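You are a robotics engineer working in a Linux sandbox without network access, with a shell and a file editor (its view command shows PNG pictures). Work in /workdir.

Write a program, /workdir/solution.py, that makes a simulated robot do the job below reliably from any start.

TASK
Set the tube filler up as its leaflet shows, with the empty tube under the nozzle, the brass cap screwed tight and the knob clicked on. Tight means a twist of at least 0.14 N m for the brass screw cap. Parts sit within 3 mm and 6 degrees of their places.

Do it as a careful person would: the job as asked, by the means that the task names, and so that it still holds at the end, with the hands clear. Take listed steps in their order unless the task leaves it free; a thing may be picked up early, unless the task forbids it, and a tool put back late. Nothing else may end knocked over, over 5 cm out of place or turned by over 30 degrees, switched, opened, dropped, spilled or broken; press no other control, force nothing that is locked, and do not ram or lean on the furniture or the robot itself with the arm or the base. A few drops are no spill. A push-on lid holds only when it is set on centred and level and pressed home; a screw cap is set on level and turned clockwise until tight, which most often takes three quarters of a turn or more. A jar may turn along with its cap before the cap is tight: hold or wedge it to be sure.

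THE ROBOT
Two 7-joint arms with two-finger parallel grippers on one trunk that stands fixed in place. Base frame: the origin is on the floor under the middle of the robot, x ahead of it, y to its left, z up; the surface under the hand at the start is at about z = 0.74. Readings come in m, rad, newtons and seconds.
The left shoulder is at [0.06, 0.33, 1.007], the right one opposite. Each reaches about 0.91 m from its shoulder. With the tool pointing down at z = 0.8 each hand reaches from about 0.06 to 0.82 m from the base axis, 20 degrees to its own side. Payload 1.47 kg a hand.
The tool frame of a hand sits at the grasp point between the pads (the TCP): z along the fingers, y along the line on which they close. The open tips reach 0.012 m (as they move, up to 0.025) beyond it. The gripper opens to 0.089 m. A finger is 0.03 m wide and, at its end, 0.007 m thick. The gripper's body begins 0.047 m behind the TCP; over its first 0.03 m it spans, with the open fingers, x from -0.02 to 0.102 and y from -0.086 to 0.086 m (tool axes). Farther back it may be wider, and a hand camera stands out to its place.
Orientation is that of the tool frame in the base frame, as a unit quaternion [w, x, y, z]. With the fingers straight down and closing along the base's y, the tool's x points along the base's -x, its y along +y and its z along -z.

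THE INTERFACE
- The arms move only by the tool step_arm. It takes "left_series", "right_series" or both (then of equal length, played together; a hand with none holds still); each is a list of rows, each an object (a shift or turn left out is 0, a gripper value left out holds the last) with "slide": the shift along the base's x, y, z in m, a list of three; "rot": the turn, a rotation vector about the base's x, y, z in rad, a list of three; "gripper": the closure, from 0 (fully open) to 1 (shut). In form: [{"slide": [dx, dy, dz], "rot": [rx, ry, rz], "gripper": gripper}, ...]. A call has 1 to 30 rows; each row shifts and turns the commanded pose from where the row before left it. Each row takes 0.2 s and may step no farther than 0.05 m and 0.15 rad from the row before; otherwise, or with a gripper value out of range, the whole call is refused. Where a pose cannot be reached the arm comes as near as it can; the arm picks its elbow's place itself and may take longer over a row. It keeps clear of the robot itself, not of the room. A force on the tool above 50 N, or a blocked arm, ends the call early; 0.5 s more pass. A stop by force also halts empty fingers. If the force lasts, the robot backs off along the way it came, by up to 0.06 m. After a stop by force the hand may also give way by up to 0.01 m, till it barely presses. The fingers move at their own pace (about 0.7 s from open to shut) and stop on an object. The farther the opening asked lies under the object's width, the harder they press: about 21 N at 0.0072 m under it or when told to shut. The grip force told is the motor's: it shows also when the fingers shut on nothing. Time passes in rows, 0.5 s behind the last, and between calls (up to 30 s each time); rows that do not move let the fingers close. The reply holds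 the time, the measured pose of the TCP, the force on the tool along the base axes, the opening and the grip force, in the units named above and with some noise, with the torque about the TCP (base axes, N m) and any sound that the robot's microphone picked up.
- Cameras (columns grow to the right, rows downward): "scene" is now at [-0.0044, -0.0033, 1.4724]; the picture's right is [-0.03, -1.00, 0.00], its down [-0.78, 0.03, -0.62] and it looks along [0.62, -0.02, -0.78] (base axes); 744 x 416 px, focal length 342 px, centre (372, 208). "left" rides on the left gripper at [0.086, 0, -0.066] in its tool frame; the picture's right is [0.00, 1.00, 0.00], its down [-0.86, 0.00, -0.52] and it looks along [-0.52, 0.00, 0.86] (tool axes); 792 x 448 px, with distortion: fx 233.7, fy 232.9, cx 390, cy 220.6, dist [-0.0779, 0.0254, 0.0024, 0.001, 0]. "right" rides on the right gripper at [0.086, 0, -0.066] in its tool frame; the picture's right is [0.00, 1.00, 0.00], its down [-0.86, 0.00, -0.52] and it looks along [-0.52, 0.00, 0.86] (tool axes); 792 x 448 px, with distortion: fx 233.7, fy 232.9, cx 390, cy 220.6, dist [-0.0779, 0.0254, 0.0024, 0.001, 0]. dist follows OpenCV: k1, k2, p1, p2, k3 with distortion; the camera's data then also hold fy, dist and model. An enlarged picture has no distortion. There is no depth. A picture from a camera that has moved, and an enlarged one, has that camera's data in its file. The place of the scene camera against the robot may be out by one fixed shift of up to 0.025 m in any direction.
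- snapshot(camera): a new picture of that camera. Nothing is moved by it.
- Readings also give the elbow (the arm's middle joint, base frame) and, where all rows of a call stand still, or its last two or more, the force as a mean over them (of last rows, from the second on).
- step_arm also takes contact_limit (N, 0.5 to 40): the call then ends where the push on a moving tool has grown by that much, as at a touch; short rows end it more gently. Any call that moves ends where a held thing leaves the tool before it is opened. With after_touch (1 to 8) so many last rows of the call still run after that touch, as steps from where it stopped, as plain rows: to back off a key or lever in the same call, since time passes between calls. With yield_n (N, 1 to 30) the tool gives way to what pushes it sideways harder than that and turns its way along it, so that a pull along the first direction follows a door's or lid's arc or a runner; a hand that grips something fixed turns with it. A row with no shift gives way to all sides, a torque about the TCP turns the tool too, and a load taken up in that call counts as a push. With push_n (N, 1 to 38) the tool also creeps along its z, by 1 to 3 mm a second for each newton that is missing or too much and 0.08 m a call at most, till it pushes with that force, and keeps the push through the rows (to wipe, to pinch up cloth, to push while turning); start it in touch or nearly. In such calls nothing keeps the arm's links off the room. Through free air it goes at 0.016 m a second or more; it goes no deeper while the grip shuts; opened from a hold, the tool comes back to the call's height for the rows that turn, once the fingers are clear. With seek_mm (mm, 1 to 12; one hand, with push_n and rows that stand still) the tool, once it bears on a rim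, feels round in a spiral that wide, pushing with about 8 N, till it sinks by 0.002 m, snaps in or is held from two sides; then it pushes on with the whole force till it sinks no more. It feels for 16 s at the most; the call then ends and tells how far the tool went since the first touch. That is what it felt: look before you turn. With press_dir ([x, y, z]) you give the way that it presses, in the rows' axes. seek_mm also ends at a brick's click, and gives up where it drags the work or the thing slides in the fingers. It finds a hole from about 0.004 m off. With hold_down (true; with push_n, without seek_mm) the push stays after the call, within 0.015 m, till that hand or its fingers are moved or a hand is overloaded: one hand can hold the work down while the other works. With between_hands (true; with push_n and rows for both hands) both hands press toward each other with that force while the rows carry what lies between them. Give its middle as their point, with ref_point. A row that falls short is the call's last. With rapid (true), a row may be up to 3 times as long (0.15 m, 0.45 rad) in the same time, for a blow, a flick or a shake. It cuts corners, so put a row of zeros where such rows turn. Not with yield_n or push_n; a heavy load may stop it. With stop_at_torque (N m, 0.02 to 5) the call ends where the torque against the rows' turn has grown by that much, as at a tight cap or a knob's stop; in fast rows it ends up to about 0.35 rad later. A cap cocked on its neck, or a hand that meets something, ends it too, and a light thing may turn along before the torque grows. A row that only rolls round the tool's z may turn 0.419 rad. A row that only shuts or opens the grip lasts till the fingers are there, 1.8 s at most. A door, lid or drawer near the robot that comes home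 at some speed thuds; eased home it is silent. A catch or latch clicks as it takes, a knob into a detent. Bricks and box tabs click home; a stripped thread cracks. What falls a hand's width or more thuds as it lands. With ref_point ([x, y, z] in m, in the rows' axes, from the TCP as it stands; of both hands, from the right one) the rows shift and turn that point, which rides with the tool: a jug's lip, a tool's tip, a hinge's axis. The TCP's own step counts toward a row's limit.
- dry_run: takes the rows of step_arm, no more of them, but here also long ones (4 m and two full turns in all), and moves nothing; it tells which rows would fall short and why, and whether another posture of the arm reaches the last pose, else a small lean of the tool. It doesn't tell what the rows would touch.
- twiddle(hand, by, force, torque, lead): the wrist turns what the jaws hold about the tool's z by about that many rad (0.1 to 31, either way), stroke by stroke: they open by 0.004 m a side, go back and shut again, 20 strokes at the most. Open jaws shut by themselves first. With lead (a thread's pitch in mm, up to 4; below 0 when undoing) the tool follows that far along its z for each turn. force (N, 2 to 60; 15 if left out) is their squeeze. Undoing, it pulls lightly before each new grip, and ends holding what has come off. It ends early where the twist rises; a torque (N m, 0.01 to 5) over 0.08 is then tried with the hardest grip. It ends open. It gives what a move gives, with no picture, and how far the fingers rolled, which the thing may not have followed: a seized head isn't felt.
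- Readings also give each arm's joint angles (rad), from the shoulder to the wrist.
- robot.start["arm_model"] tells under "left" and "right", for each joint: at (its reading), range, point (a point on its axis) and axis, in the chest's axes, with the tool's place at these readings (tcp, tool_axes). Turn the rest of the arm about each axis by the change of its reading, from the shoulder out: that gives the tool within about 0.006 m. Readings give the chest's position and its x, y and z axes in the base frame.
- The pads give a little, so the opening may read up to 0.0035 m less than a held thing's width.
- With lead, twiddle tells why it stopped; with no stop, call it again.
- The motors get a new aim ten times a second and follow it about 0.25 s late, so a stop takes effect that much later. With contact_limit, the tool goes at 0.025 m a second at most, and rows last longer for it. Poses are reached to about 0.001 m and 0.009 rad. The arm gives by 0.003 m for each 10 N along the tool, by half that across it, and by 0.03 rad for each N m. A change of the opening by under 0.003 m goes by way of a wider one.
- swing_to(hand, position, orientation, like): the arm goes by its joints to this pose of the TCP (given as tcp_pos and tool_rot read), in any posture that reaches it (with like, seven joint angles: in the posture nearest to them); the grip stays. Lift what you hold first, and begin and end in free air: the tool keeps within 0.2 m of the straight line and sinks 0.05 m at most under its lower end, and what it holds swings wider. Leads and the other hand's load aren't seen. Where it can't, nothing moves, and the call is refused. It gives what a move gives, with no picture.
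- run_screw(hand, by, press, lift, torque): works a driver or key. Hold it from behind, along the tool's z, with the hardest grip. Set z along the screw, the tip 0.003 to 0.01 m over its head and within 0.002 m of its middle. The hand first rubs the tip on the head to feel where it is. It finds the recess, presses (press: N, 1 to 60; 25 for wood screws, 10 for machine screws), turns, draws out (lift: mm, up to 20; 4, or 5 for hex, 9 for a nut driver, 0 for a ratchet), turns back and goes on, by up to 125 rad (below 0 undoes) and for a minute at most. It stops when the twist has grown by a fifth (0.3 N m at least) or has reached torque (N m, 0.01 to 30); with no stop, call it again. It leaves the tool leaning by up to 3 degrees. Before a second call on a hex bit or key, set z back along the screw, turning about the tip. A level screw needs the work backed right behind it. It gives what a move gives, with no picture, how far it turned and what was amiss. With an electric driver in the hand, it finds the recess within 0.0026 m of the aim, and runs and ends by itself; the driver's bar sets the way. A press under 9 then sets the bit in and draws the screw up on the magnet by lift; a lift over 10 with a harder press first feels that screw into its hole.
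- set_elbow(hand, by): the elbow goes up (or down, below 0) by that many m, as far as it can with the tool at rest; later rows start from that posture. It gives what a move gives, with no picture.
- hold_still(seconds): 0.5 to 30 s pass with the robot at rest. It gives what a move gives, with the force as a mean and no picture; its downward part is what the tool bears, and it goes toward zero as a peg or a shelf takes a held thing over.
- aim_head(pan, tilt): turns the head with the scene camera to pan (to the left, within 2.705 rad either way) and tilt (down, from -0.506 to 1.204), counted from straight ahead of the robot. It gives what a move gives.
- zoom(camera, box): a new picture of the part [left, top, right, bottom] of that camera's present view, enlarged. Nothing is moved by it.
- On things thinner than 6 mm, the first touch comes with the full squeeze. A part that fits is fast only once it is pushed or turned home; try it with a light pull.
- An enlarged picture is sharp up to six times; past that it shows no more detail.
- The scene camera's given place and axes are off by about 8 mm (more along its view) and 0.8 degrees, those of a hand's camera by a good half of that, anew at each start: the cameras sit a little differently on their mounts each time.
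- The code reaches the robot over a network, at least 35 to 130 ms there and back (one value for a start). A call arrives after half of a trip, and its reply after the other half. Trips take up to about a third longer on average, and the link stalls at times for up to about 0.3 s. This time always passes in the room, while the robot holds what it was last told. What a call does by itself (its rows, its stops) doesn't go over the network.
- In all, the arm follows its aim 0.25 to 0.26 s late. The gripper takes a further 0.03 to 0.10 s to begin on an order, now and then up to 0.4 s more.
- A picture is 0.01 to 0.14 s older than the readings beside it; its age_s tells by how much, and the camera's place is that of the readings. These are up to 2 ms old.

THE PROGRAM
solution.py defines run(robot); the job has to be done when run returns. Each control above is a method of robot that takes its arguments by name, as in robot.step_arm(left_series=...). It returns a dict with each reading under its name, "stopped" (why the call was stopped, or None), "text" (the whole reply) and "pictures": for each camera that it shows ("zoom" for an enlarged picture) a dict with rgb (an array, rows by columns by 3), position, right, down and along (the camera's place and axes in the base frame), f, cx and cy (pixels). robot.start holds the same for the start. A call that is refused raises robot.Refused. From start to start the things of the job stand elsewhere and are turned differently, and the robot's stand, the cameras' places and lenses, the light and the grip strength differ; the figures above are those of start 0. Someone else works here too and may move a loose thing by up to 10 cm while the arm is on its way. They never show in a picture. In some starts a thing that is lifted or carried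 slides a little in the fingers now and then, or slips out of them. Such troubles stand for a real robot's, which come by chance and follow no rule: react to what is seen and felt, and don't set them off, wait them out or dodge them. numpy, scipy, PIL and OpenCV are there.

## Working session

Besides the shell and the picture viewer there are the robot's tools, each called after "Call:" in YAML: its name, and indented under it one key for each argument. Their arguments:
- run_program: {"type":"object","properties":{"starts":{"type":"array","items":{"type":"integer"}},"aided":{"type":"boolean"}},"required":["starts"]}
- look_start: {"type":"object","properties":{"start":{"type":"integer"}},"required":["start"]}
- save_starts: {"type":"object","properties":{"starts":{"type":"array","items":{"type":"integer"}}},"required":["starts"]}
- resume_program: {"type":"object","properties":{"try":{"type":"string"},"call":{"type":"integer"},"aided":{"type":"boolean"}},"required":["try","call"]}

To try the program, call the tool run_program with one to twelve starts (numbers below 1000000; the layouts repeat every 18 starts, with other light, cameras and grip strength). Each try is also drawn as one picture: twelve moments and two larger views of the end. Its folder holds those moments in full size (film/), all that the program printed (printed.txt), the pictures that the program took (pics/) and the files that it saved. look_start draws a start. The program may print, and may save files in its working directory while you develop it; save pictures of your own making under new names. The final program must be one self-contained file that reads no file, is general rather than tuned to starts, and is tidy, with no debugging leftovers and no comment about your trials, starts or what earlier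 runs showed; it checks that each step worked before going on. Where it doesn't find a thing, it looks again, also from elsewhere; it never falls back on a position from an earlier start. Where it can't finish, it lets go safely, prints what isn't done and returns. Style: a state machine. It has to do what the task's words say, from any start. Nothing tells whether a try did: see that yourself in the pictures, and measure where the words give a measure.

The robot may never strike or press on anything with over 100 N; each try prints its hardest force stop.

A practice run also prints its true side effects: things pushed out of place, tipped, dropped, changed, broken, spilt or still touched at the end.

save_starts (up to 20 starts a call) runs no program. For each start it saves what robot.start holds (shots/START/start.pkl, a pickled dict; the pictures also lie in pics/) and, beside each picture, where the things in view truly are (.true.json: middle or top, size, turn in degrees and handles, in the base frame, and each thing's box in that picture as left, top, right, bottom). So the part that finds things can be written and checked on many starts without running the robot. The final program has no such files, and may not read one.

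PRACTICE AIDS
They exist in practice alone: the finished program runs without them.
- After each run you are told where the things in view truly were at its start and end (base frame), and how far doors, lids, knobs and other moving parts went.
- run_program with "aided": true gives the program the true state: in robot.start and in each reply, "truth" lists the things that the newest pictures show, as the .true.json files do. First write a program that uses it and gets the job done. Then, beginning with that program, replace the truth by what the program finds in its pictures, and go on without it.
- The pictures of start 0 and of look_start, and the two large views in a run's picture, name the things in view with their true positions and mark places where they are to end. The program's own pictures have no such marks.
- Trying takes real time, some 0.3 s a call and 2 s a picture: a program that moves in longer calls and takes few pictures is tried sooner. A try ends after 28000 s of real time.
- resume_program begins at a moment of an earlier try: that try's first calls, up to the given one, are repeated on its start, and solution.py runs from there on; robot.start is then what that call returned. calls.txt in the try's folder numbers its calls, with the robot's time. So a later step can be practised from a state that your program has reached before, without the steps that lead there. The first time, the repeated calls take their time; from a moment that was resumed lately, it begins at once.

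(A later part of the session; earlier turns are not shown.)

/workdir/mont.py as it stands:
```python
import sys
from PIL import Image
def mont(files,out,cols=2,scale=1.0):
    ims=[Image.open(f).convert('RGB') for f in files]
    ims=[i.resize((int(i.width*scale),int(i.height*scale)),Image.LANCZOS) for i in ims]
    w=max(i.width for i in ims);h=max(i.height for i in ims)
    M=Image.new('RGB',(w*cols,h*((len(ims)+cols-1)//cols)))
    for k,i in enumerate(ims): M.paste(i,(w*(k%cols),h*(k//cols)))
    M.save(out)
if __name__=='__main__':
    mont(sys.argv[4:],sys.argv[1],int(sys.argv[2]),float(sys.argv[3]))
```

```bash
cd /workdir; grep -v "^      #" runs/030_start58/log.txt | sed -n '8,100p' | cut -c1-220
```

```text
== survey tube socket #37 t=92.9 cpu=34
== examine tube socket #38 t=92.9 cpu=34
   confirm v009 0.82 [675.38 -50.67 740.  ] tilt 0.0 az 0 believed [676.47 -49.44 740.  ] tilt 0.0 az 0
== take tube socket #44 t=113.5 cpu=35
   reached tube socket right kind () lean 0.00 yaw -1.31 merit 14.4 [675.18 -50.87 739.81] tilt 0.0 az 0 0.74 held [ 0.   0.  42.7]
   DROP tube socket [675.72 -50.78 824.3 ] tilt 0.0 az -0 3
== recover tube socket #53 t=128.5 cpu=35
== choose tube socket #57 t=139.3 cpu=35
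== survey tube socket #57 t=139.3 cpu=35
== look_for tube socket #58 t=139.3 cpu=36
   changes []
   matches v012 [('[671.22 -50.65 782.  ] tilt 180.0 az 180', 0.89), ('[671.73 -50.63 740.  ] tilt 0.0 az 0', 0.85), ('[654.57 -50.62 756.  ] tilt 90.0 az -1', 0.83)]
== study tube socket #59 t=139.3 cpu=37
   recognise ['v013', 'v014'] [0.87, 0.87] [670.45 -51.81 740.  ] tilt 0.0 az 180 believed [671.22 -50.65 782.  ] tilt 180.0 az 180
== plan_grasp tube socket #71 t=166.6 cpu=38
== take tube socket #71 t=166.6 cpu=38
   reached tube socket right kind ('right', np.float64(0.0), np.float64(0.029), np.float64(0.011), 0, 0) lean 0.00 yaw -1.57 merit 24.1 [670.23 -51.82 739.68] tilt 0.0 az 180 0.74 held [ 0.   0.  42.7]
== carry tube socket #83 t=185.4 cpu=38
!! TROUBLE the tube socket slipped out of the right hand
== recover tube socket #85 t=190.1 cpu=39
== choose tube socket #89 t=200.5 cpu=39
== survey tube socket #89 t=200.5 cpu=39
== look_for tube socket #90 t=200.5 cpu=39
   changes [array([405.,  14.,   0.]), array([652., -53.,   0.])]
   matches v017 [('[408.39 -10.32 756.  ] tilt 90.0 az 62', 0.67), ('[428.66  26.94 756.  ] tilt 90.0 az -119', 0.58)]
== study tube socket #91 t=200.5 cpu=41
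   recognise ['v018', 'v019'] [0.65, 0.77] [430.    27.59 756.  ] tilt 90.0 az -118 believed [408.39 -10.32 756.  ] tilt 90.0 az 62
== plan_grasp tube socket #99 t=220.2 cpu=43
== take tube socket #99 t=220.2 cpu=44
   reached tube socket left kind ('left', np.float64(-0.52), np.float64(0.029), np.float64(0.002), -0.008, 0) lean 1.07 yaw -2.49 merit -18.6 [429.94  27.89 755.93] tilt 90.0 az -118 0.72 held [ 6.43  0.   47.86]
== carry tube socket #111 t=243.3 cpu=45
   sight v021 0.73 held [ 8.15  0.04 47.05] slid [ 1.08 -0.01 -0.13] pose [535.39  -0.93 776.25] tilt 1.0 az -165 stack [-0.15 -0.19  0.  ]
== insert tube socket #116 t=251.9 cpu=45
   lower True height -0.1 [0.45 0.31]
== release tube socket #118 t=255.9 cpu=45
   placed v022 True 0.85 [-1.    0.21 -0.51] tilt 0.2
== accept tube socket #122 t=260.0 cpu=45
== choose tube socket #125 t=269.1 cpu=46
== survey empty tube #125 t=269.1 cpu=46
== examine empty tube #126 t=269.1 cpu=46
   confirm v024 0.6 [488.65 201.77 744.  ] tilt 0.0 az 1 believed [485.86 203.02 744.  ] tilt 0.0 az 1
== take empty tube #131 t=279.9 cpu=47
   reached empty tube left kind () lean 0.00 yaw -2.09 merit 15.0 [488.33 201.48 744.03] tilt 0.0 az 1 0.68 held [ 0.    0.   73.92]
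   DROP empty tube [499.84 152.11 834.38] tilt 53.6 az 72
== recover empty tube #143 t=298.8 cpu=47
== choose empty tube #147 t=313.0 cpu=47
== survey empty tube #147 t=313.0 cpu=47
== look_for empty tube #148 t=313.0 cpu=47
   changes [array([546., 272.,   0.])]
   matches v027 [('[530.91 258.16 740.  ] tilt 0.0 az 0', 0.53), ('[530.98 258.19 740.  ] tilt 0.0 az 0', 0.53), ('[514.66 250.   760.  ] tilt 0.0 az 0', 0.51), ('[548.14 267.06 740.  ] tilt 0.0 az 0', 0.36)]
== study empty tube #149 t=313.0 cpu=52
   recognise ['v028', 'v029'] [0.39, 0.4] [537.18 257.62 746.77] tilt 0.0 az 0 believed [530.91 258.16 740.  ] tilt 0.0 az 0
== plan_grasp empty tube #159 t=341.4 cpu=119
== take empty tube #159 t=341.4 cpu=120
   reached empty tube left kind ('left', np.float64(0.0), np.float64(0.062), np.float64(0.013000000000000001), 0, 0) lean 0.00 yaw 1.57 merit 26.6 [537.14 257.76 746.45] tilt 0.0 az 0 0.37 held [ 0.    0.   73.92]
== carry empty tube #170 t=387.4 cpu=120
   sight v031 0.56 held [-3.72  0.22 83.46] slid [-3.64 -0.04  9.51] pose [533.99   3.38 801.62] tilt 12.9 az -104 stack [-0.39 -0.49  0.  ]
   sight v032 0.53 held [-3.62  0.19 83.48] slid [-3.54 -0.07  9.53] pose [534.4    0.11 812.84] tilt 0.4 az 15 stack [-0.35 -0.45  0.  ]
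== insert empty tube #180 t=400.6 cpu=123
   sight v033 0.44 held [-6.28  0.36 96.27] slid [-6.2   0.09 22.32] pose [533.64  -0.62 778.55] tilt 0.3 az 15 stack [ 0.04 -0.22 -0.  ]
   lower False height 19.5 [ 0.03 -0.4 ]
   sight v034 0.48 held [-8.69  0.72 98.48] slid [-8.61  0.46 24.53] pose [532.81   0.84 748.32] tilt 14.1 az -75 stack [ 0.03 -0.15 -0.  ]
!! TROUBLE the empty tube has turned in the fingers
== recover empty tube #189 t=423.9 cpu=125
== put_aside empty tube #189 t=423.9 cpu=125
== study empty tube #195 t=453.7 cpu=125
   recognise ['v035', 'v036'] [0.59, 0.53] [534.18 297.06 750.  ] tilt 90.0 az -90 believed [536.09 267.18 713.09] tilt 26.9 az -90
== plan_grasp empty tube #205 t=475.6 cpu=208
== take empty tube #205 t=475.6 cpu=224
   reached empty tube right kind ('right', np.float64(-1.57), np.float64(0.045), np.float64(0.0), 0, 0) lean 0.26 yaw -1.59 merit -2.9 [534.82 296.27 748.59] tilt 90.0 az -91 0.66 held [45.   -0.   24.92]
== carry empty tube #220 t=538.7 cpu=224
== put_aside empty tube #220 t=538.7 cpu=224
   sight v038 0.48 held [45.83  0.06 24.51] slid [ 0.3   0.06 -0.4 ] pose [ 368.79 -400.25  780.58] tilt 88.9 az 75 stack [0. 0. 0.]
== study empty tube #229 t=583.2 cpu=227
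   recognise ['v039', 'v040'] [0.6, 0.63] [ 373.06 -399.84  750.  ] tilt 90.0 az 75 believed [ 369.21 -398.87  748.47] tilt 89.4 az 75
== plan_grasp empty tube #239 t=605.6 cpu=233
== take empty tube #239 t=605.6 cpu=236
   reached empty tube left kind ('left', np.float64(-0.67), np.float64(0.062), np.float64(0.005), -0.008, 0) lean 0.90 yaw 1.31 merit -1.9 [ 373.27 -400.39  749.18] tilt 90.0 az 75 0.69 held [30.54  0.   68.48]
== carry empty tube #255 t=652.9 cpu=236
   sight v042 0.46 held [30.7   0.04 67.49] slid [ 0.26 -0.15  0.04] pose [533.69  -0.48 812.15] tilt 0.2 az 15 stack [-0.09  0.05 -0.  ]
== insert empty tube #260 t=661.2 cpu=238
   sight v043 0.53 held [30.65 -0.04 67.49] slid [ 0.21 -0.23  0.04] pose [533.07   0.41 791.13] tilt 0.1 az 15 stack [ 0.22 -0.27 -0.  ]
   lower False height 32.1 [-0.81  0.14]
   sight v044 0.6 held [22.34  0.23 73.  ] slid [-8.1   0.04  5.55] pose [542.89   7.36 787.59] tilt 7.1 az -158 stack [ 0.02 -0.17 -0.  ]
   lower False height 28.6 [9.01 7.09]
   sight v045 0.57 held [22.31  0.21 73.  ] slid [-8.13  0.02  5.55] pose [535.31  -0.24 790.57] tilt 0.2 az 15 stack [-0.26  0.03 -0.  ]
   lower False height 31.6 [-0.17 -0.51]
   sight v046 0.56 held [22.32  0.19 73.  ] slid [-8.12  0.    5.55] pose [535.05   1.79 789.42] tilt 0.3 az 15 stack [-0.15 -0.13 -0.  ]
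   lower False height 30.4 [0.37 0.13]
   sight v047 0.57 held [22.29  0.16 73.  ] slid [-8.16 -0.03  5.55] pose [533.75   2.52 789.27] tilt 0.1 az 15 stack [ 0.06 -0.   -0.  ]
   lower False height 30.3 [0.67 0.86]
   sight v048 0.57 held [22.28  0.17 73.  ] slid [-8.16 -0.02  5.55] pose [531.86   0.04 790.28] tilt 0.1 az 15 stack [ 0.11 -0.09 -0.  ]
   lower False height 31.3 [-0.42 -0.24]
```

```bash
cd /workdir && R=runs/030_start58; python3 mont.py /tmp/m.png 3 0.66 $R/v027*.jpg $R/v028*.jpg $R/v029*.jpg $R/v030*.jpg $R/v031*.jpg $R/v032*.jpg $R/v033*.jpg $R/v034*.jpg $R/v042*.jpg $R/v043*.jpg $R/v044*.jpg $R/v045*.jpg; sed -n '/== insert empty tube #180/,/TROUBLE/p' $R/log.txt | cut -c1-250;  sed -n '/== insert empty tube #260/,/v045/p' $R/log.txt | cut -c1-250
```

```text
== insert empty tube #180 t=400.6 cpu=123
      #181 402.8 step_arm l n6 {'contact_limit': 8} [529.6  13.8 881.2] F [-0.1, 0.5, -0.2] gap 0.0192 20.5 q [ 0.9  2.  -0.3  0.7 -0.5] 
      #182 404.5 step_arm l n9 {'contact_limit': 5} [530.3  13.8 874.1] F [-0.3, -0.5, -0.4] gap 0.0192 20.4 q [ 0.9  2.  -0.3  0.7 -0.5] ['stopped in row 6 (left hand): the force on the tool changed by as much as was asked; the c']
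      #183 405.9 step_arm l n9 {'contact_limit': 7} [530.3  14.5 873.7] F [-0.1, 0.4, 0.2] gap 0.0186 20.1 q [ 0.9  2.  -0.3  0.7 -0.5] ['stopped in row 4 (left hand): the force on the tool changed by as much as was asked; the c']
   sight v033 0.44 held [-6.28  0.36 96.27] slid [-6.2   0.09 22.32] pose [533.64  -0.62 778.55] tilt 0.3 az 15 stack [ 0.04 -0.22 -0.  ]
   lower False height 19.5 [ 0.03 -0.4 ]
      #186 421.9 step_arm l n10 {'push_n': 8, 'seek_mm': 1.6} [529.7  12.3 841.7] F [1.3, -0.1, 0.8] gap 0.0186 20.7 q [ 0.9  2.  -0.3  0.5 -0.6] ['the left tool went since the first touch: [-0.0003, -0.0018, -0.0319]', 'stopped in row 10 (left hand)
      #187 422.9 step_arm l n2 {'contact_limit': 5} [530.1  14.7 846.4] F [0.2, -0.3, 1.3] gap 0.0186 20.3 q [ 0.9  2.  -0.4  0.7 -0.5] 
   sight v034 0.48 held [-8.69  0.72 98.48] slid [-8.61  0.46 24.53] pose [532.81   0.84 748.32] tilt 14.1 az -75 stack [ 0.03 -0.15 -0.  ]
!! TROUBLE the empty tube has turned in the fingers
== insert empty tube #260 t=661.2 cpu=238
      #261 664.6 step_arm l n6 {'contact_limit': 8} [515.9  -3.3 873.4] F [-0.3, 0.1, 0.2] gap 0.0195 20.2 q [-0.2  2.1 -1.   0.6 -1.3] 
      #262 666.4 step_arm l n9 {'contact_limit': 5} [515.8  -4.3 863.8] F [-0.8, -0.2, -0.1] gap 0.0192 21.2 q [-0.2  2.1 -1.   0.6 -1.3] ['stopped in row 6 (left hand): the force on the tool changed by as much as was asked; the c']
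      #263 667.9 step_arm l n9 {'contact_limit': 7} [516.7  -4.5 862.9] F [0.1, 1.4, 1.6] gap 0.0192 21.0 q [-0.2  2.1 -1.   0.6 -1.3] ['stopped in row 4 (left hand): the force on the tool changed by as much as was asked; the c']
      #264 669.3 step_arm l n9 {'contact_limit': 7} [516.4  -4.  862.9] F [0.1, 0.7, 0.8] gap 0.0192 20.4 q [-0.2  2.1 -1.   0.6 -1.3] ['stopped in row 4 (left hand): the force on the tool changed by as much as was asked; the c']
   sight v043 0.53 held [30.65 -0.04 67.49] slid [ 0.21 -0.23  0.04] pose [533.07   0.41 791.13] tilt 0.1 az 15 stack [ 0.22 -0.27 -0.  ]
   lower False height 32.1 [-0.81  0.14]
      #267 687.8 step_arm l n10 {'push_n': 8, 'seek_mm': 1.6} [516.8  -2.3 858. ] F [0.5, 1.8, 7.7] gap 0.0189 27.7 q [-0.2  2.1 -1.   0.7 -1.2] ['the left tool went since the first touch: [0.0002, 0.0018, -0.0047]']
      #268 689.0 step_arm l n11 {'contact_limit': 5} [517.2  -1.6 858.3] F [1.2, 0.3, 3.0] gap 0.0189 27.7 q [-0.2  2.1 -1.   0.7 -1.2] ['stopped in row 3 (left hand): the force on the tool changed by as much as was asked; the c']
   sight v044 0.6 held [22.34  0.23 73.  ] slid [-8.1   0.04  5.55] pose [542.89   7.36 787.59] tilt 7.1 az -158 stack [ 0.02 -0.17 -0.  ]
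   lower False height 28.6 [9.01 7.09]
      #271 693.7 step_arm l n6 {'contact_limit': 8} [516.5  -4.9 872.2] F [-0.4, 0.3, -0.4] gap 0.0189 27.8 q [-0.1  2.1 -0.8  0.6 -1.5] 
      #272 695.4 step_arm l n9 {'contact_limit': 5} [516.6  -5.4 864.5] F [0.4, 0.0, 0.5] gap 0.0189 27.9 q [-0.1  2.1 -0.8  0.6 -1.5] ['stopped in row 6 (left hand): the force on the tool changed by as much as was asked; the c']
      #273 696.8 step_arm l n9 {'contact_limit': 7} [516.7  -5.2 864.2] F [0.1, 0.6, 1.7] gap 0.0189 27.9 q [-0.1  2.1 -0.8  0.6 -1.5] ['stopped in row 4 (left hand): the force on the tool changed by as much as was asked; the c']
   sight v045 0.57 held [22.31  0.21 73.  ] slid [-8.13  0.02  5.55] pose [535.31  -0.24 790.57] tilt 0.2 az 15 stack [-0.26  0.03 -0.  ]
```

View /tmp/m.png

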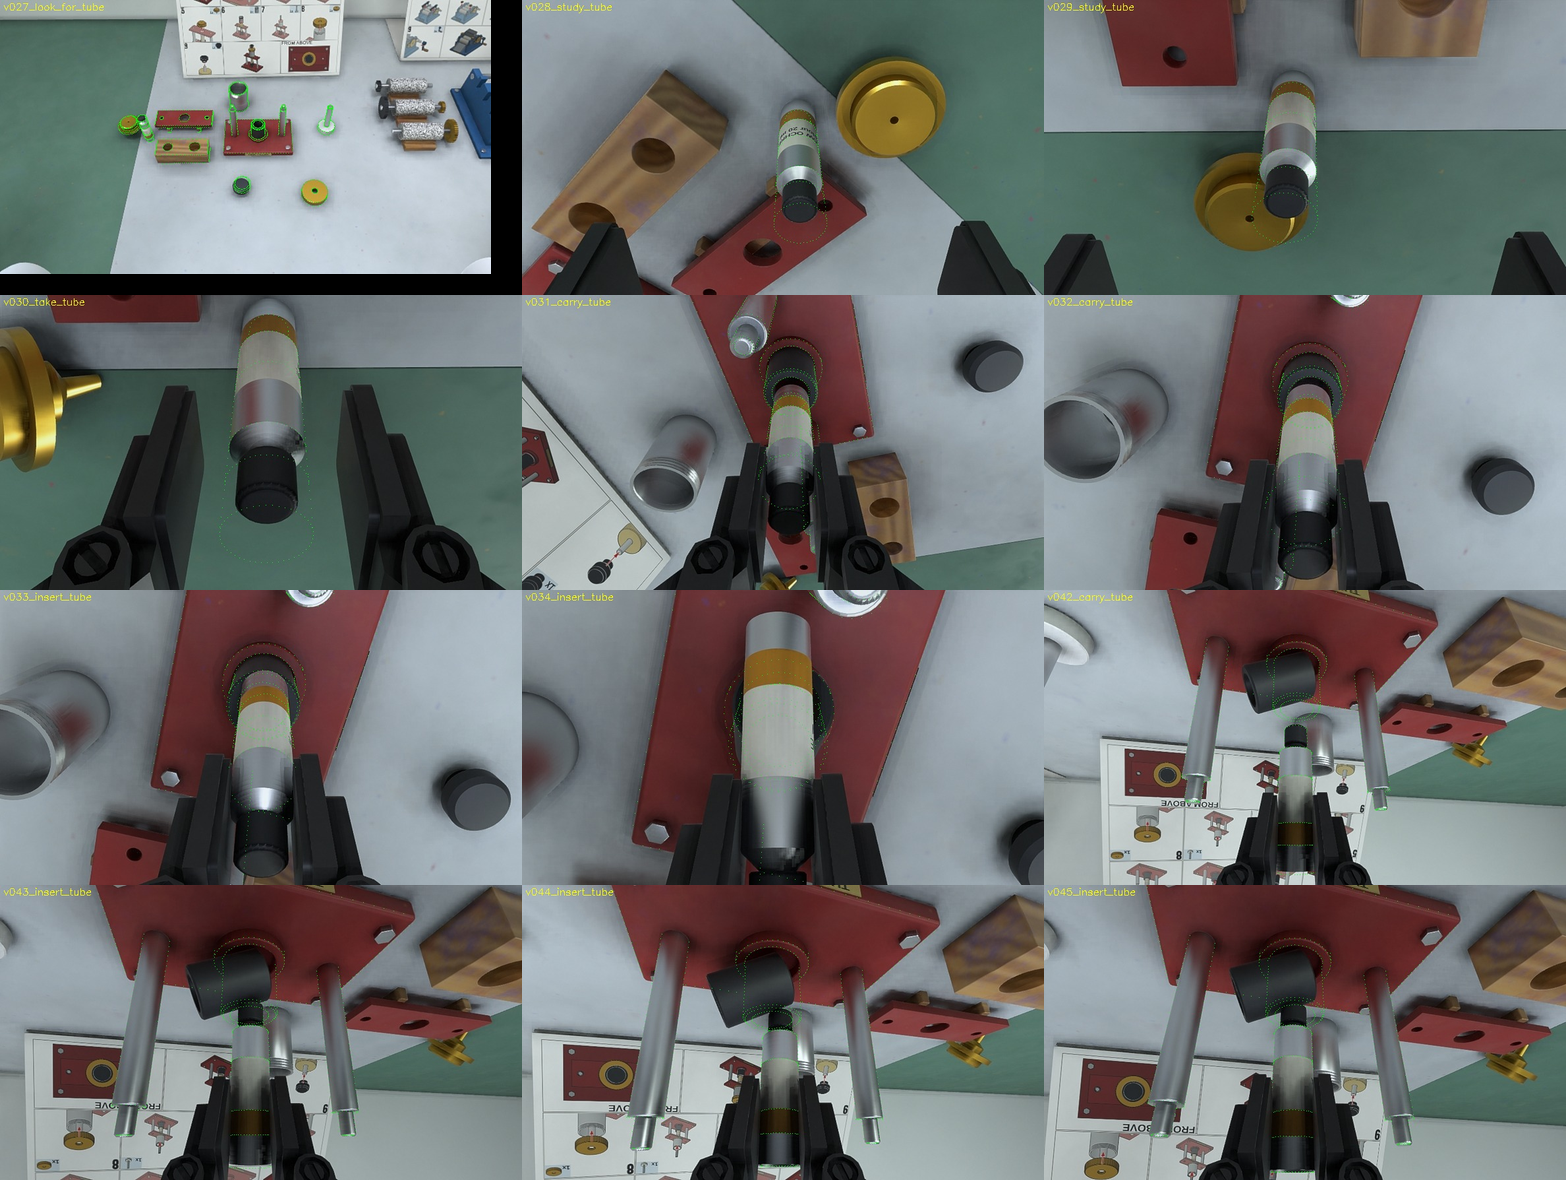

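```bash
cd /workdir && sed -n '/DROP empty/,$p' runs/030_start57/log.txt | grep -v "^      #" | cut -c1-200 | grep -v "^== choose\|^== plan_grasp\|^== survey" | head -70;  ls runs/030_start57/*.jpg | tail -3
```

```text
   DROP empty tube [553.38 265.38 822.88] tilt 36.5 az -78
== recover empty tube #121 t=280.6 cpu=56
== look_for empty tube #127 t=293.8 cpu=56
   changes [array([581., 227.,   0.])]
   matches v022 [('[591.47 158.45 761.7 ] tilt 90.0 az 18', 0.3)]
== study empty tube #128 t=293.8 cpu=61
   recognise ['v023', 'v024'] [0.62, 0.56] [593.35 261.28 750.  ] tilt 90.0 az -113 believed [591.47 158.45 761.7 ] tilt 90.0 az 18
== study empty tube #138 t=317.2 cpu=80
   recognise ['v025', 'v026'] [0.6, 0.7] [592.51 260.77 750.  ] tilt 90.0 az -112 believed [593.35 261.28 750.  ] tilt 90.0 az -113
== make_room empty tube #148 t=351.3 cpu=101
   push ('left', array([584.99, 284.44, 770.1 ]), array([580.79, 274.27, 770.1 ]), array([-1.91, -4.62,  0.  ]), array([ 0.,  0., -1.]), np.float64(-9.9))
== examine brass nozzle #152 t=391.1 cpu=122
   confirm v028 None None believed [527.38 189.1  740.  ] tilt 0.0 az 0
   locate v029 {'nozzle': [526.0, 188.0, 740.0, 0.52]}
== study brass nozzle #161 t=421.4 cpu=132
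   recognise ['v030', 'v031'] [0.9, 0.7] [528.64 205.88 742.14] tilt 27.2 az -88 believed [526.49 188.45 740.  ] tilt 0.0 az 0
== take brass nozzle #170 t=437.7 cpu=191
   reached brass nozzle left kind ('left', np.float64(0.62), np.float64(0.029), np.float64(0.002), -0.008, 0) lean 0.15 yaw 1.60 merit 9.8 [528.5  205.94 741.97] tilt 27.2 az -89 0.88 held [-24.97  -0
== put_aside brass nozzle #182 t=488.8 cpu=191
!! TROUBLE the brass nozzle slipped out of the left hand
== recover brass nozzle #184 t=495.0 cpu=192
== study empty tube #190 t=508.4 cpu=192
   recognise ['v034', 'v035'] [0.57, 0.65] [592.55 260.7  750.  ] tilt 90.0 az -112 believed [592.51 260.77 750.  ] tilt 90.0 az -112
== make_room empty tube #201 t=527.1 cpu=211
   push ('left', array([585.02, 284.37, 770.1 ]), array([580.81, 274.2 , 770.1 ]), array([-1.91, -4.62,  0.  ]), array([ 0.,  0., -1.]), np.float64(-10.0))
== push_free empty tube #201 t=527.1 cpu=223
== study empty tube #210 t=576.2 cpu=223
   recognise ['v036', 'v037'] [0.58, 0.61] [592.52 260.87 750.  ] tilt 90.0 az -112 believed [591.38 257.88 750.  ] tilt 90.0 az -112
== make_room empty tube #221 t=594.2 cpu=241
   push ('left', array([584.99, 284.54, 770.1 ]), array([580.79, 274.37, 770.1 ]), array([-1.91, -4.62,  0.  ]), array([ 0.,  0., -1.]), np.float64(-21.9))
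== push_free empty tube #221 t=594.2 cpu=264
== study empty tube #230 t=643.2 cpu=264
   recognise ['v038', 'v039'] [0.57, 0.62] [592.46 260.83 750.  ] tilt 90.0 az -112 believed [591.15 257.57 750.  ] tilt 90.0 az -112
== make_room empty tube #240 t=660.0 cpu=282
   push ('left', array([601.19, 184.73, 780.1 ]), array([583.5 , 207.71, 780.1 ]), array([-3.05,  3.96,  0.  ]), array([ 0.,  0., -1.]), np.float64(-22.6))
== push_free empty tube #240 t=660.0 cpu=306
== study empty tube #250 t=713.0 cpu=306
   recognise ['v040', 'v041'] [0.41, 0.6] [593.74 261.59 750.  ] tilt 90.0 az -113 believed [590.91 262.85 750.  ] tilt 90.0 az -112
== make_room empty tube #259 t=726.3 cpu=372
   push ('left', array([579.97, 281.99, 779.82]), array([585.15, 268.99, 779.82]), array([ 1.85, -4.64,  0.  ]), array([-0.14, -0.06, -0.99]), np.float64(-27.9))
== push_free empty tube #259 t=726.3 cpu=398
== study empty tube #269 t=783.9 cpu=398
   recognise ['v042', 'v043'] [0.59, 0.67] [597.06 260.2  750.  ] tilt 90.0 az -114 believed [595.17 258.   750.  ] tilt 90.0 az -113
== make_room empty tube #279 t=802.3 cpu=415
   push ('left', array([580.14, 279.52, 770.1 ]), array([584.03, 269.23, 770.1 ]), array([ 1.77, -4.68,  0.  ]), array([ 0.,  0., -1.]), np.float64(-32.4))
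== push_free empty tube #279 t=802.3 cpu=445
== study empty tube #288 t=851.5 cpu=445
   recognise ['v044', 'v045'] [0.56, 0.66] [603.35 255.35 750.  ] tilt 90.0 az -120 believed [598.56 256.22 750.  ] tilt 90.0 az -114
== make_room empty tube #299 t=870.5 cpu=461
   push ('left', array([599.91, 185.74, 780.1 ]), array([580.14, 205.56, 780.1 ]), array([-7.06,  7.08,  0.  ]), array([ 0.,  0., -1.]), np.float64(-38.1))
== examine yoke #304 t=911.1 cpu=475
   confirm v047 0.8 [633.49 277.93 752.  ] tilt 0.0 az -0 believed [629.69 274.94 752.  ] tilt 0.0 az 1
== take yoke #310 t=921.9 cpu=476
   reached yoke left kind () lean 0.00 yaw 1.56 merit 8.2 [633.41 278.56 751.47] tilt 0.0 az -0 0.84 held [ 0.    0.   24.72]
== put_aside yoke #319 t=935.8 cpu=477
== study empty tube #326 t=949.9 cpu=477
   recognise ['v050', 'v051'] [0.56, 0.67] [603.18 255.42 750.  ] tilt 90.0 az -120 believed [603.35 255.35 750.  ] tilt 90.0 az -120
== make_room empty tube #336 t=968.2 cpu=493
   push ('left', array([610.12, 191.95, 780.1 ]), array([577.24, 200.62, 780.1 ]), array([-9.67,  2.55,  0.  ]), array([ 0.,  0., -1.]), np.float64(-28.6))
== push_free empty tube #336 t=968.2 cpu=508
== study empty tube #346 t=1019.5 cpu=508
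   recognise ['v052', 'v053'] [0.61, 0.56] [598.08 257.03 750.  ] tilt 90.0 az -120 believed [596.27 257.24 750.  ] tilt 90.0 az -120
== make_room empty tube #357 t=1037.2 cpu=525
   push ('right', array([526.23, 186.72, 774.82]), array([544.57, 191.71, 774.82]), array([9.65, 2.62, 0.  ]), array([ 0.14,  0.04, -0.99]), np.float64(-24.9))
== push_free empty tube #357 t=1037.2 cpu=544
== study empty tube #371 t=1106.0 cpu=544
   recognise ['v054', 'v055'] [0.6, 0.71] [600.42 260.45 750.  ] tilt 90.0 az -112 believed [605.87 259.15 750.  ] tilt 90.0 az -120
== make_room empty tube #384 t=1133.5 cpu=561
   push ('left', array([607.2, 182. , 780.1]), array([591.02, 202.35, 780.1 ]), array([-3.11,  3.91,  0.  ]), array([ 0.,  0., -1.]), np.float64(-35.1))
== push_free empty tube #384 t=1133.5 cpu=578
runs/030_start57/v065_study_tube.jpg
runs/030_start57/v066_study_tube.jpg
runs/030_start57/v067_study_tube.jpg
```

```bash
cd /workdir && sed -n '/DROP yoke/,$p' runs/030_start59/log.txt | grep -v "^      #" | cut -c1-200 | grep -v "^== choose\|^== plan_grasp\|^== survey\|^== study\|^== push_free\|^== make_room" | head -70;  ls runs/030_start59/*.jpg | tail -3
```

```text
   DROP yoke [568.52 100.78 892.97] tilt 0.9 az 0 7
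== recover yoke #197 t=502.1 cpu=119
== look_for yoke #202 t=512.0 cpu=120
   changes [array([591., 124.,   0.]), array([ 734., -579.,    0.])]
   matches v036 [('[596.29 113.71 740.  ] tilt 0.0 az 84', 0.72), ('[597.69 117.07 740.  ] tilt 0.0 az 78', 0.49), ('[541.53 120.65 740.  ] tilt 0.0 az 81', 0.3), ('[543.44 120.21 740.  ] tilt 0.0 az 
   recognise ['v037', 'v038'] [0.84, 0.82] [592.06 113.21 746.54] tilt 15.8 az -99 believed [596.29 113.71 740.  ] tilt 0.0 az 84
   push ('left', array([661.01,  59.27, 769.61]), array([635.59,  78.71, 769.61]), array([-15.89,  12.15,   0.  ]), array([ 0.,  0., -1.]), np.float64(-1.8))
== examine brass nozzle #217 t=579.8 cpu=294
   confirm v040 0.87 [685.5  128.57 740.  ] tilt 0.0 az 0 believed [686.17 131.8  740.  ] tilt 0.0 az 0
== take brass nozzle #222 t=598.1 cpu=302
   reached brass nozzle left kind () lean 0.15 yaw 0.52 merit 11.6 [685.29 128.35 740.35] tilt 0.0 az 0 0.77 held [ 4.33 -0.   41.23]
!! TROUBLE the brass nozzle slipped out of the left hand
== recover brass nozzle #230 t=611.8 cpu=302
   recognise ['v043', 'v044'] [0.88, 0.82] [592.36 113.02 746.41] tilt 16.1 az -97 believed [592.06 113.21 746.54] tilt 15.8 az -99
   push ('left', array([643.51,  45.19, 769.76]), array([611.21,  87.21, 769.76]), array([-12.19,  15.86,   0.  ]), array([ 0.,  0., -1.]), np.float64(-1.8))
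   recognise ['v045', 'v046'] [0.85, 0.85] [587.5  126.6  748.42] tilt 20.5 az -87 believed [581.07 127.71 746.41] tilt 16.1 az -97
   push ('left', array([663.18, 173.68, 770.07]), array([647.18, 163.43, 770.07]), array([-8.42, -5.4 ,  0.  ]), array([ 0.,  0., -1.]), np.float64(-1.7))
   recognise ['v047', 'v048'] [0.87, 0.84] [587.91 124.94 747.55] tilt 19.2 az -89 believed [579.86 121.71 748.42] tilt 20.5 az -87
   push ('left', array([671.71, 123.59, 769.47]), array([655.71, 123.59, 769.47]), array([-10.,   0.,   0.]), array([ 0.15, -0.  , -0.99]), np.float64(-6.4))
!! TROUBLE something is in the way behind the yoke
== recover yoke #289 t=829.3 cpu=641
   recognise ['v050', 'v051'] [0.88, 0.8] [587.92 125.01 747.65] tilt 19.1 az -88 believed [587.91 124.94 747.55] tilt 19.2 az -89
   push ('left', array([549.65, 186.72, 779.78]), array([573.03, 148.27, 779.78]), array([  7.79, -12.82,   0.  ]), array([ 0.,  0., -1.]), np.float64(-6.9))
   recognise ['v052', 'v053'] [0.88, 0.79] [589.45 111.97 740.  ] tilt 0.0 az 91 believed [595.01 113.35 747.65] tilt 19.1 az -88
   push ('left', array([602.38,  69.24, 770.1 ]), array([602.14,  80.24, 770.1 ]), array([-0.11,  5.  ,  0.  ]), array([ 0.,  0., -1.]), np.float64(-4.5))
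   recognise ['v054', 'v055'] [0.88, 0.82] [589.06 113.45 740.  ] tilt 0.0 az 91 believed [589.45 111.97 740.  ] tilt 0.0 az 91
   push ('right', array([498.57,  96.05, 769.82]), array([509.57,  96.22, 769.82]), array([5.  , 0.08, 0.  ]), array([ 0.15,  0.  , -0.99]), np.float64(-9.9))
   recognise ['v056', 'v057'] [0.8, 0.88] [588.98 113.71 740.  ] tilt 0.0 az 91 believed [590.65 113.47 740.  ] tilt 0.0 az 91
   push ('left', array([674.16,  92.01, 770.1 ]), array([657.68,  96.2 , 770.1 ]), array([-4.85,  1.23,  0.  ]), array([ 0.,  0., -1.]), np.float64(-11.7))
   recognise ['v058', 'v059'] [0.79, 0.85] [583.67 114.25 740.  ] tilt 0.0 az 90 believed [586.15 114.43 740.  ] tilt 0.0 az 91
   push ('left', array([643.21,  54.92, 770.1 ]), array([616.29,  81.74, 770.1 ]), array([-3.54,  3.53,  0.  ]), array([ 0.,  0., -1.]), np.float64(-23.0))
   recognise ['v060', 'v061'] [0.78, 0.86] [583.34 114.12 740.  ] tilt 0.0 az 90 believed [581.98 115.92 740.  ] tilt 0.0 az 90
   push ('left', array([667.39, 110.33, 769.82]), array([650.39, 110.33, 769.82]), array([-5.,  0.,  0.]), array([ 0.  ,  0.15, -0.99]), np.float64(-25.3))
   recognise ['v062', 'v063'] [0.82, 0.77] [580.13 112.61 740.  ] tilt 0.0 az 88 believed [580.78 114.12 740.  ] tilt 0.0 az 90
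   push ('left', array([637.59,  51.26, 770.1 ]), array([611.61,  78.99, 770.1 ]), array([-3.42,  3.65,  0.  ]), array([ 0.,  0., -1.]), np.float64(-24.8))
   recognise ['v064', 'v065'] [0.82, 0.85] [579.22 113.66 740.  ] tilt 0.0 az 88 believed [578.53 114.32 740.  ] tilt 0.0 az 88
   push ('right', array([487.87,  97.71, 769.82]), array([503.87,  97.7 , 769.82]), array([10., -0.,  0.]), array([ 0.15, -0.  , -0.99]), np.float64(-21.0))
   recognise ['v066', 'v067'] [0.86, 0.8] [585.03 113.93 740.  ] tilt 0.0 az 89 believed [587.74 113.66 740.  ] tilt 0.0 az 88
   push ('left', array([668.95, 108.52, 770.1 ]), array([646.95, 108.89, 770.1 ]), array([-10.  ,   0.17,   0.  ]), array([ 0.,  0., -1.]), np.float64(-37.0))
   recognise ['v068', 'v069'] [0.8, 0.85] [578.97 113.7  740.  ] tilt 0.0 az 89 believed [581.27 113.99 740.  ] tilt 0.0 az 89
   push ('left', array([636.1 , 152.38, 766.4 ]), array([628.2 , 144.72, 766.4 ]), array([-3.59, -3.48,  0.  ]), array([ 0.38,  0.36, -0.85]), np.float64(-30.6))
   recognise ['v070', 'v071'] [0.81, 0.78] [579.3  113.36 740.  ] tilt 0.0 az 89 believed [575.78 110.61 740.  ] tilt 0.0 az 89
   push ('right', array([488.08,  97.4 , 769.82]), array([509.08,  97.39, 769.82]), array([15.  , -0.01,  0.  ]), array([ 0.15, -0.  , -0.99]), np.float64(-32.6))
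!! TROUBLE the right hand was stopped in row 5 (right hand): the force on the tool passed its limit at 50 N (the readings are from after the stop); the commanded pose is now the measured one
== give_up yoke #529 t=1718.8 cpu=1209
END 1731.7 1209.407656801 {'brass screw cap': '[ 533.19 -179.96  740.  ] tilt 0.0 az 0'} {'setbacks': 22}
runs/030_start59/v069_study_yoke.jpg
runs/030_start59/v070_study_yoke.jpg
runs/030_start59/v071_study_yoke.jpg
```

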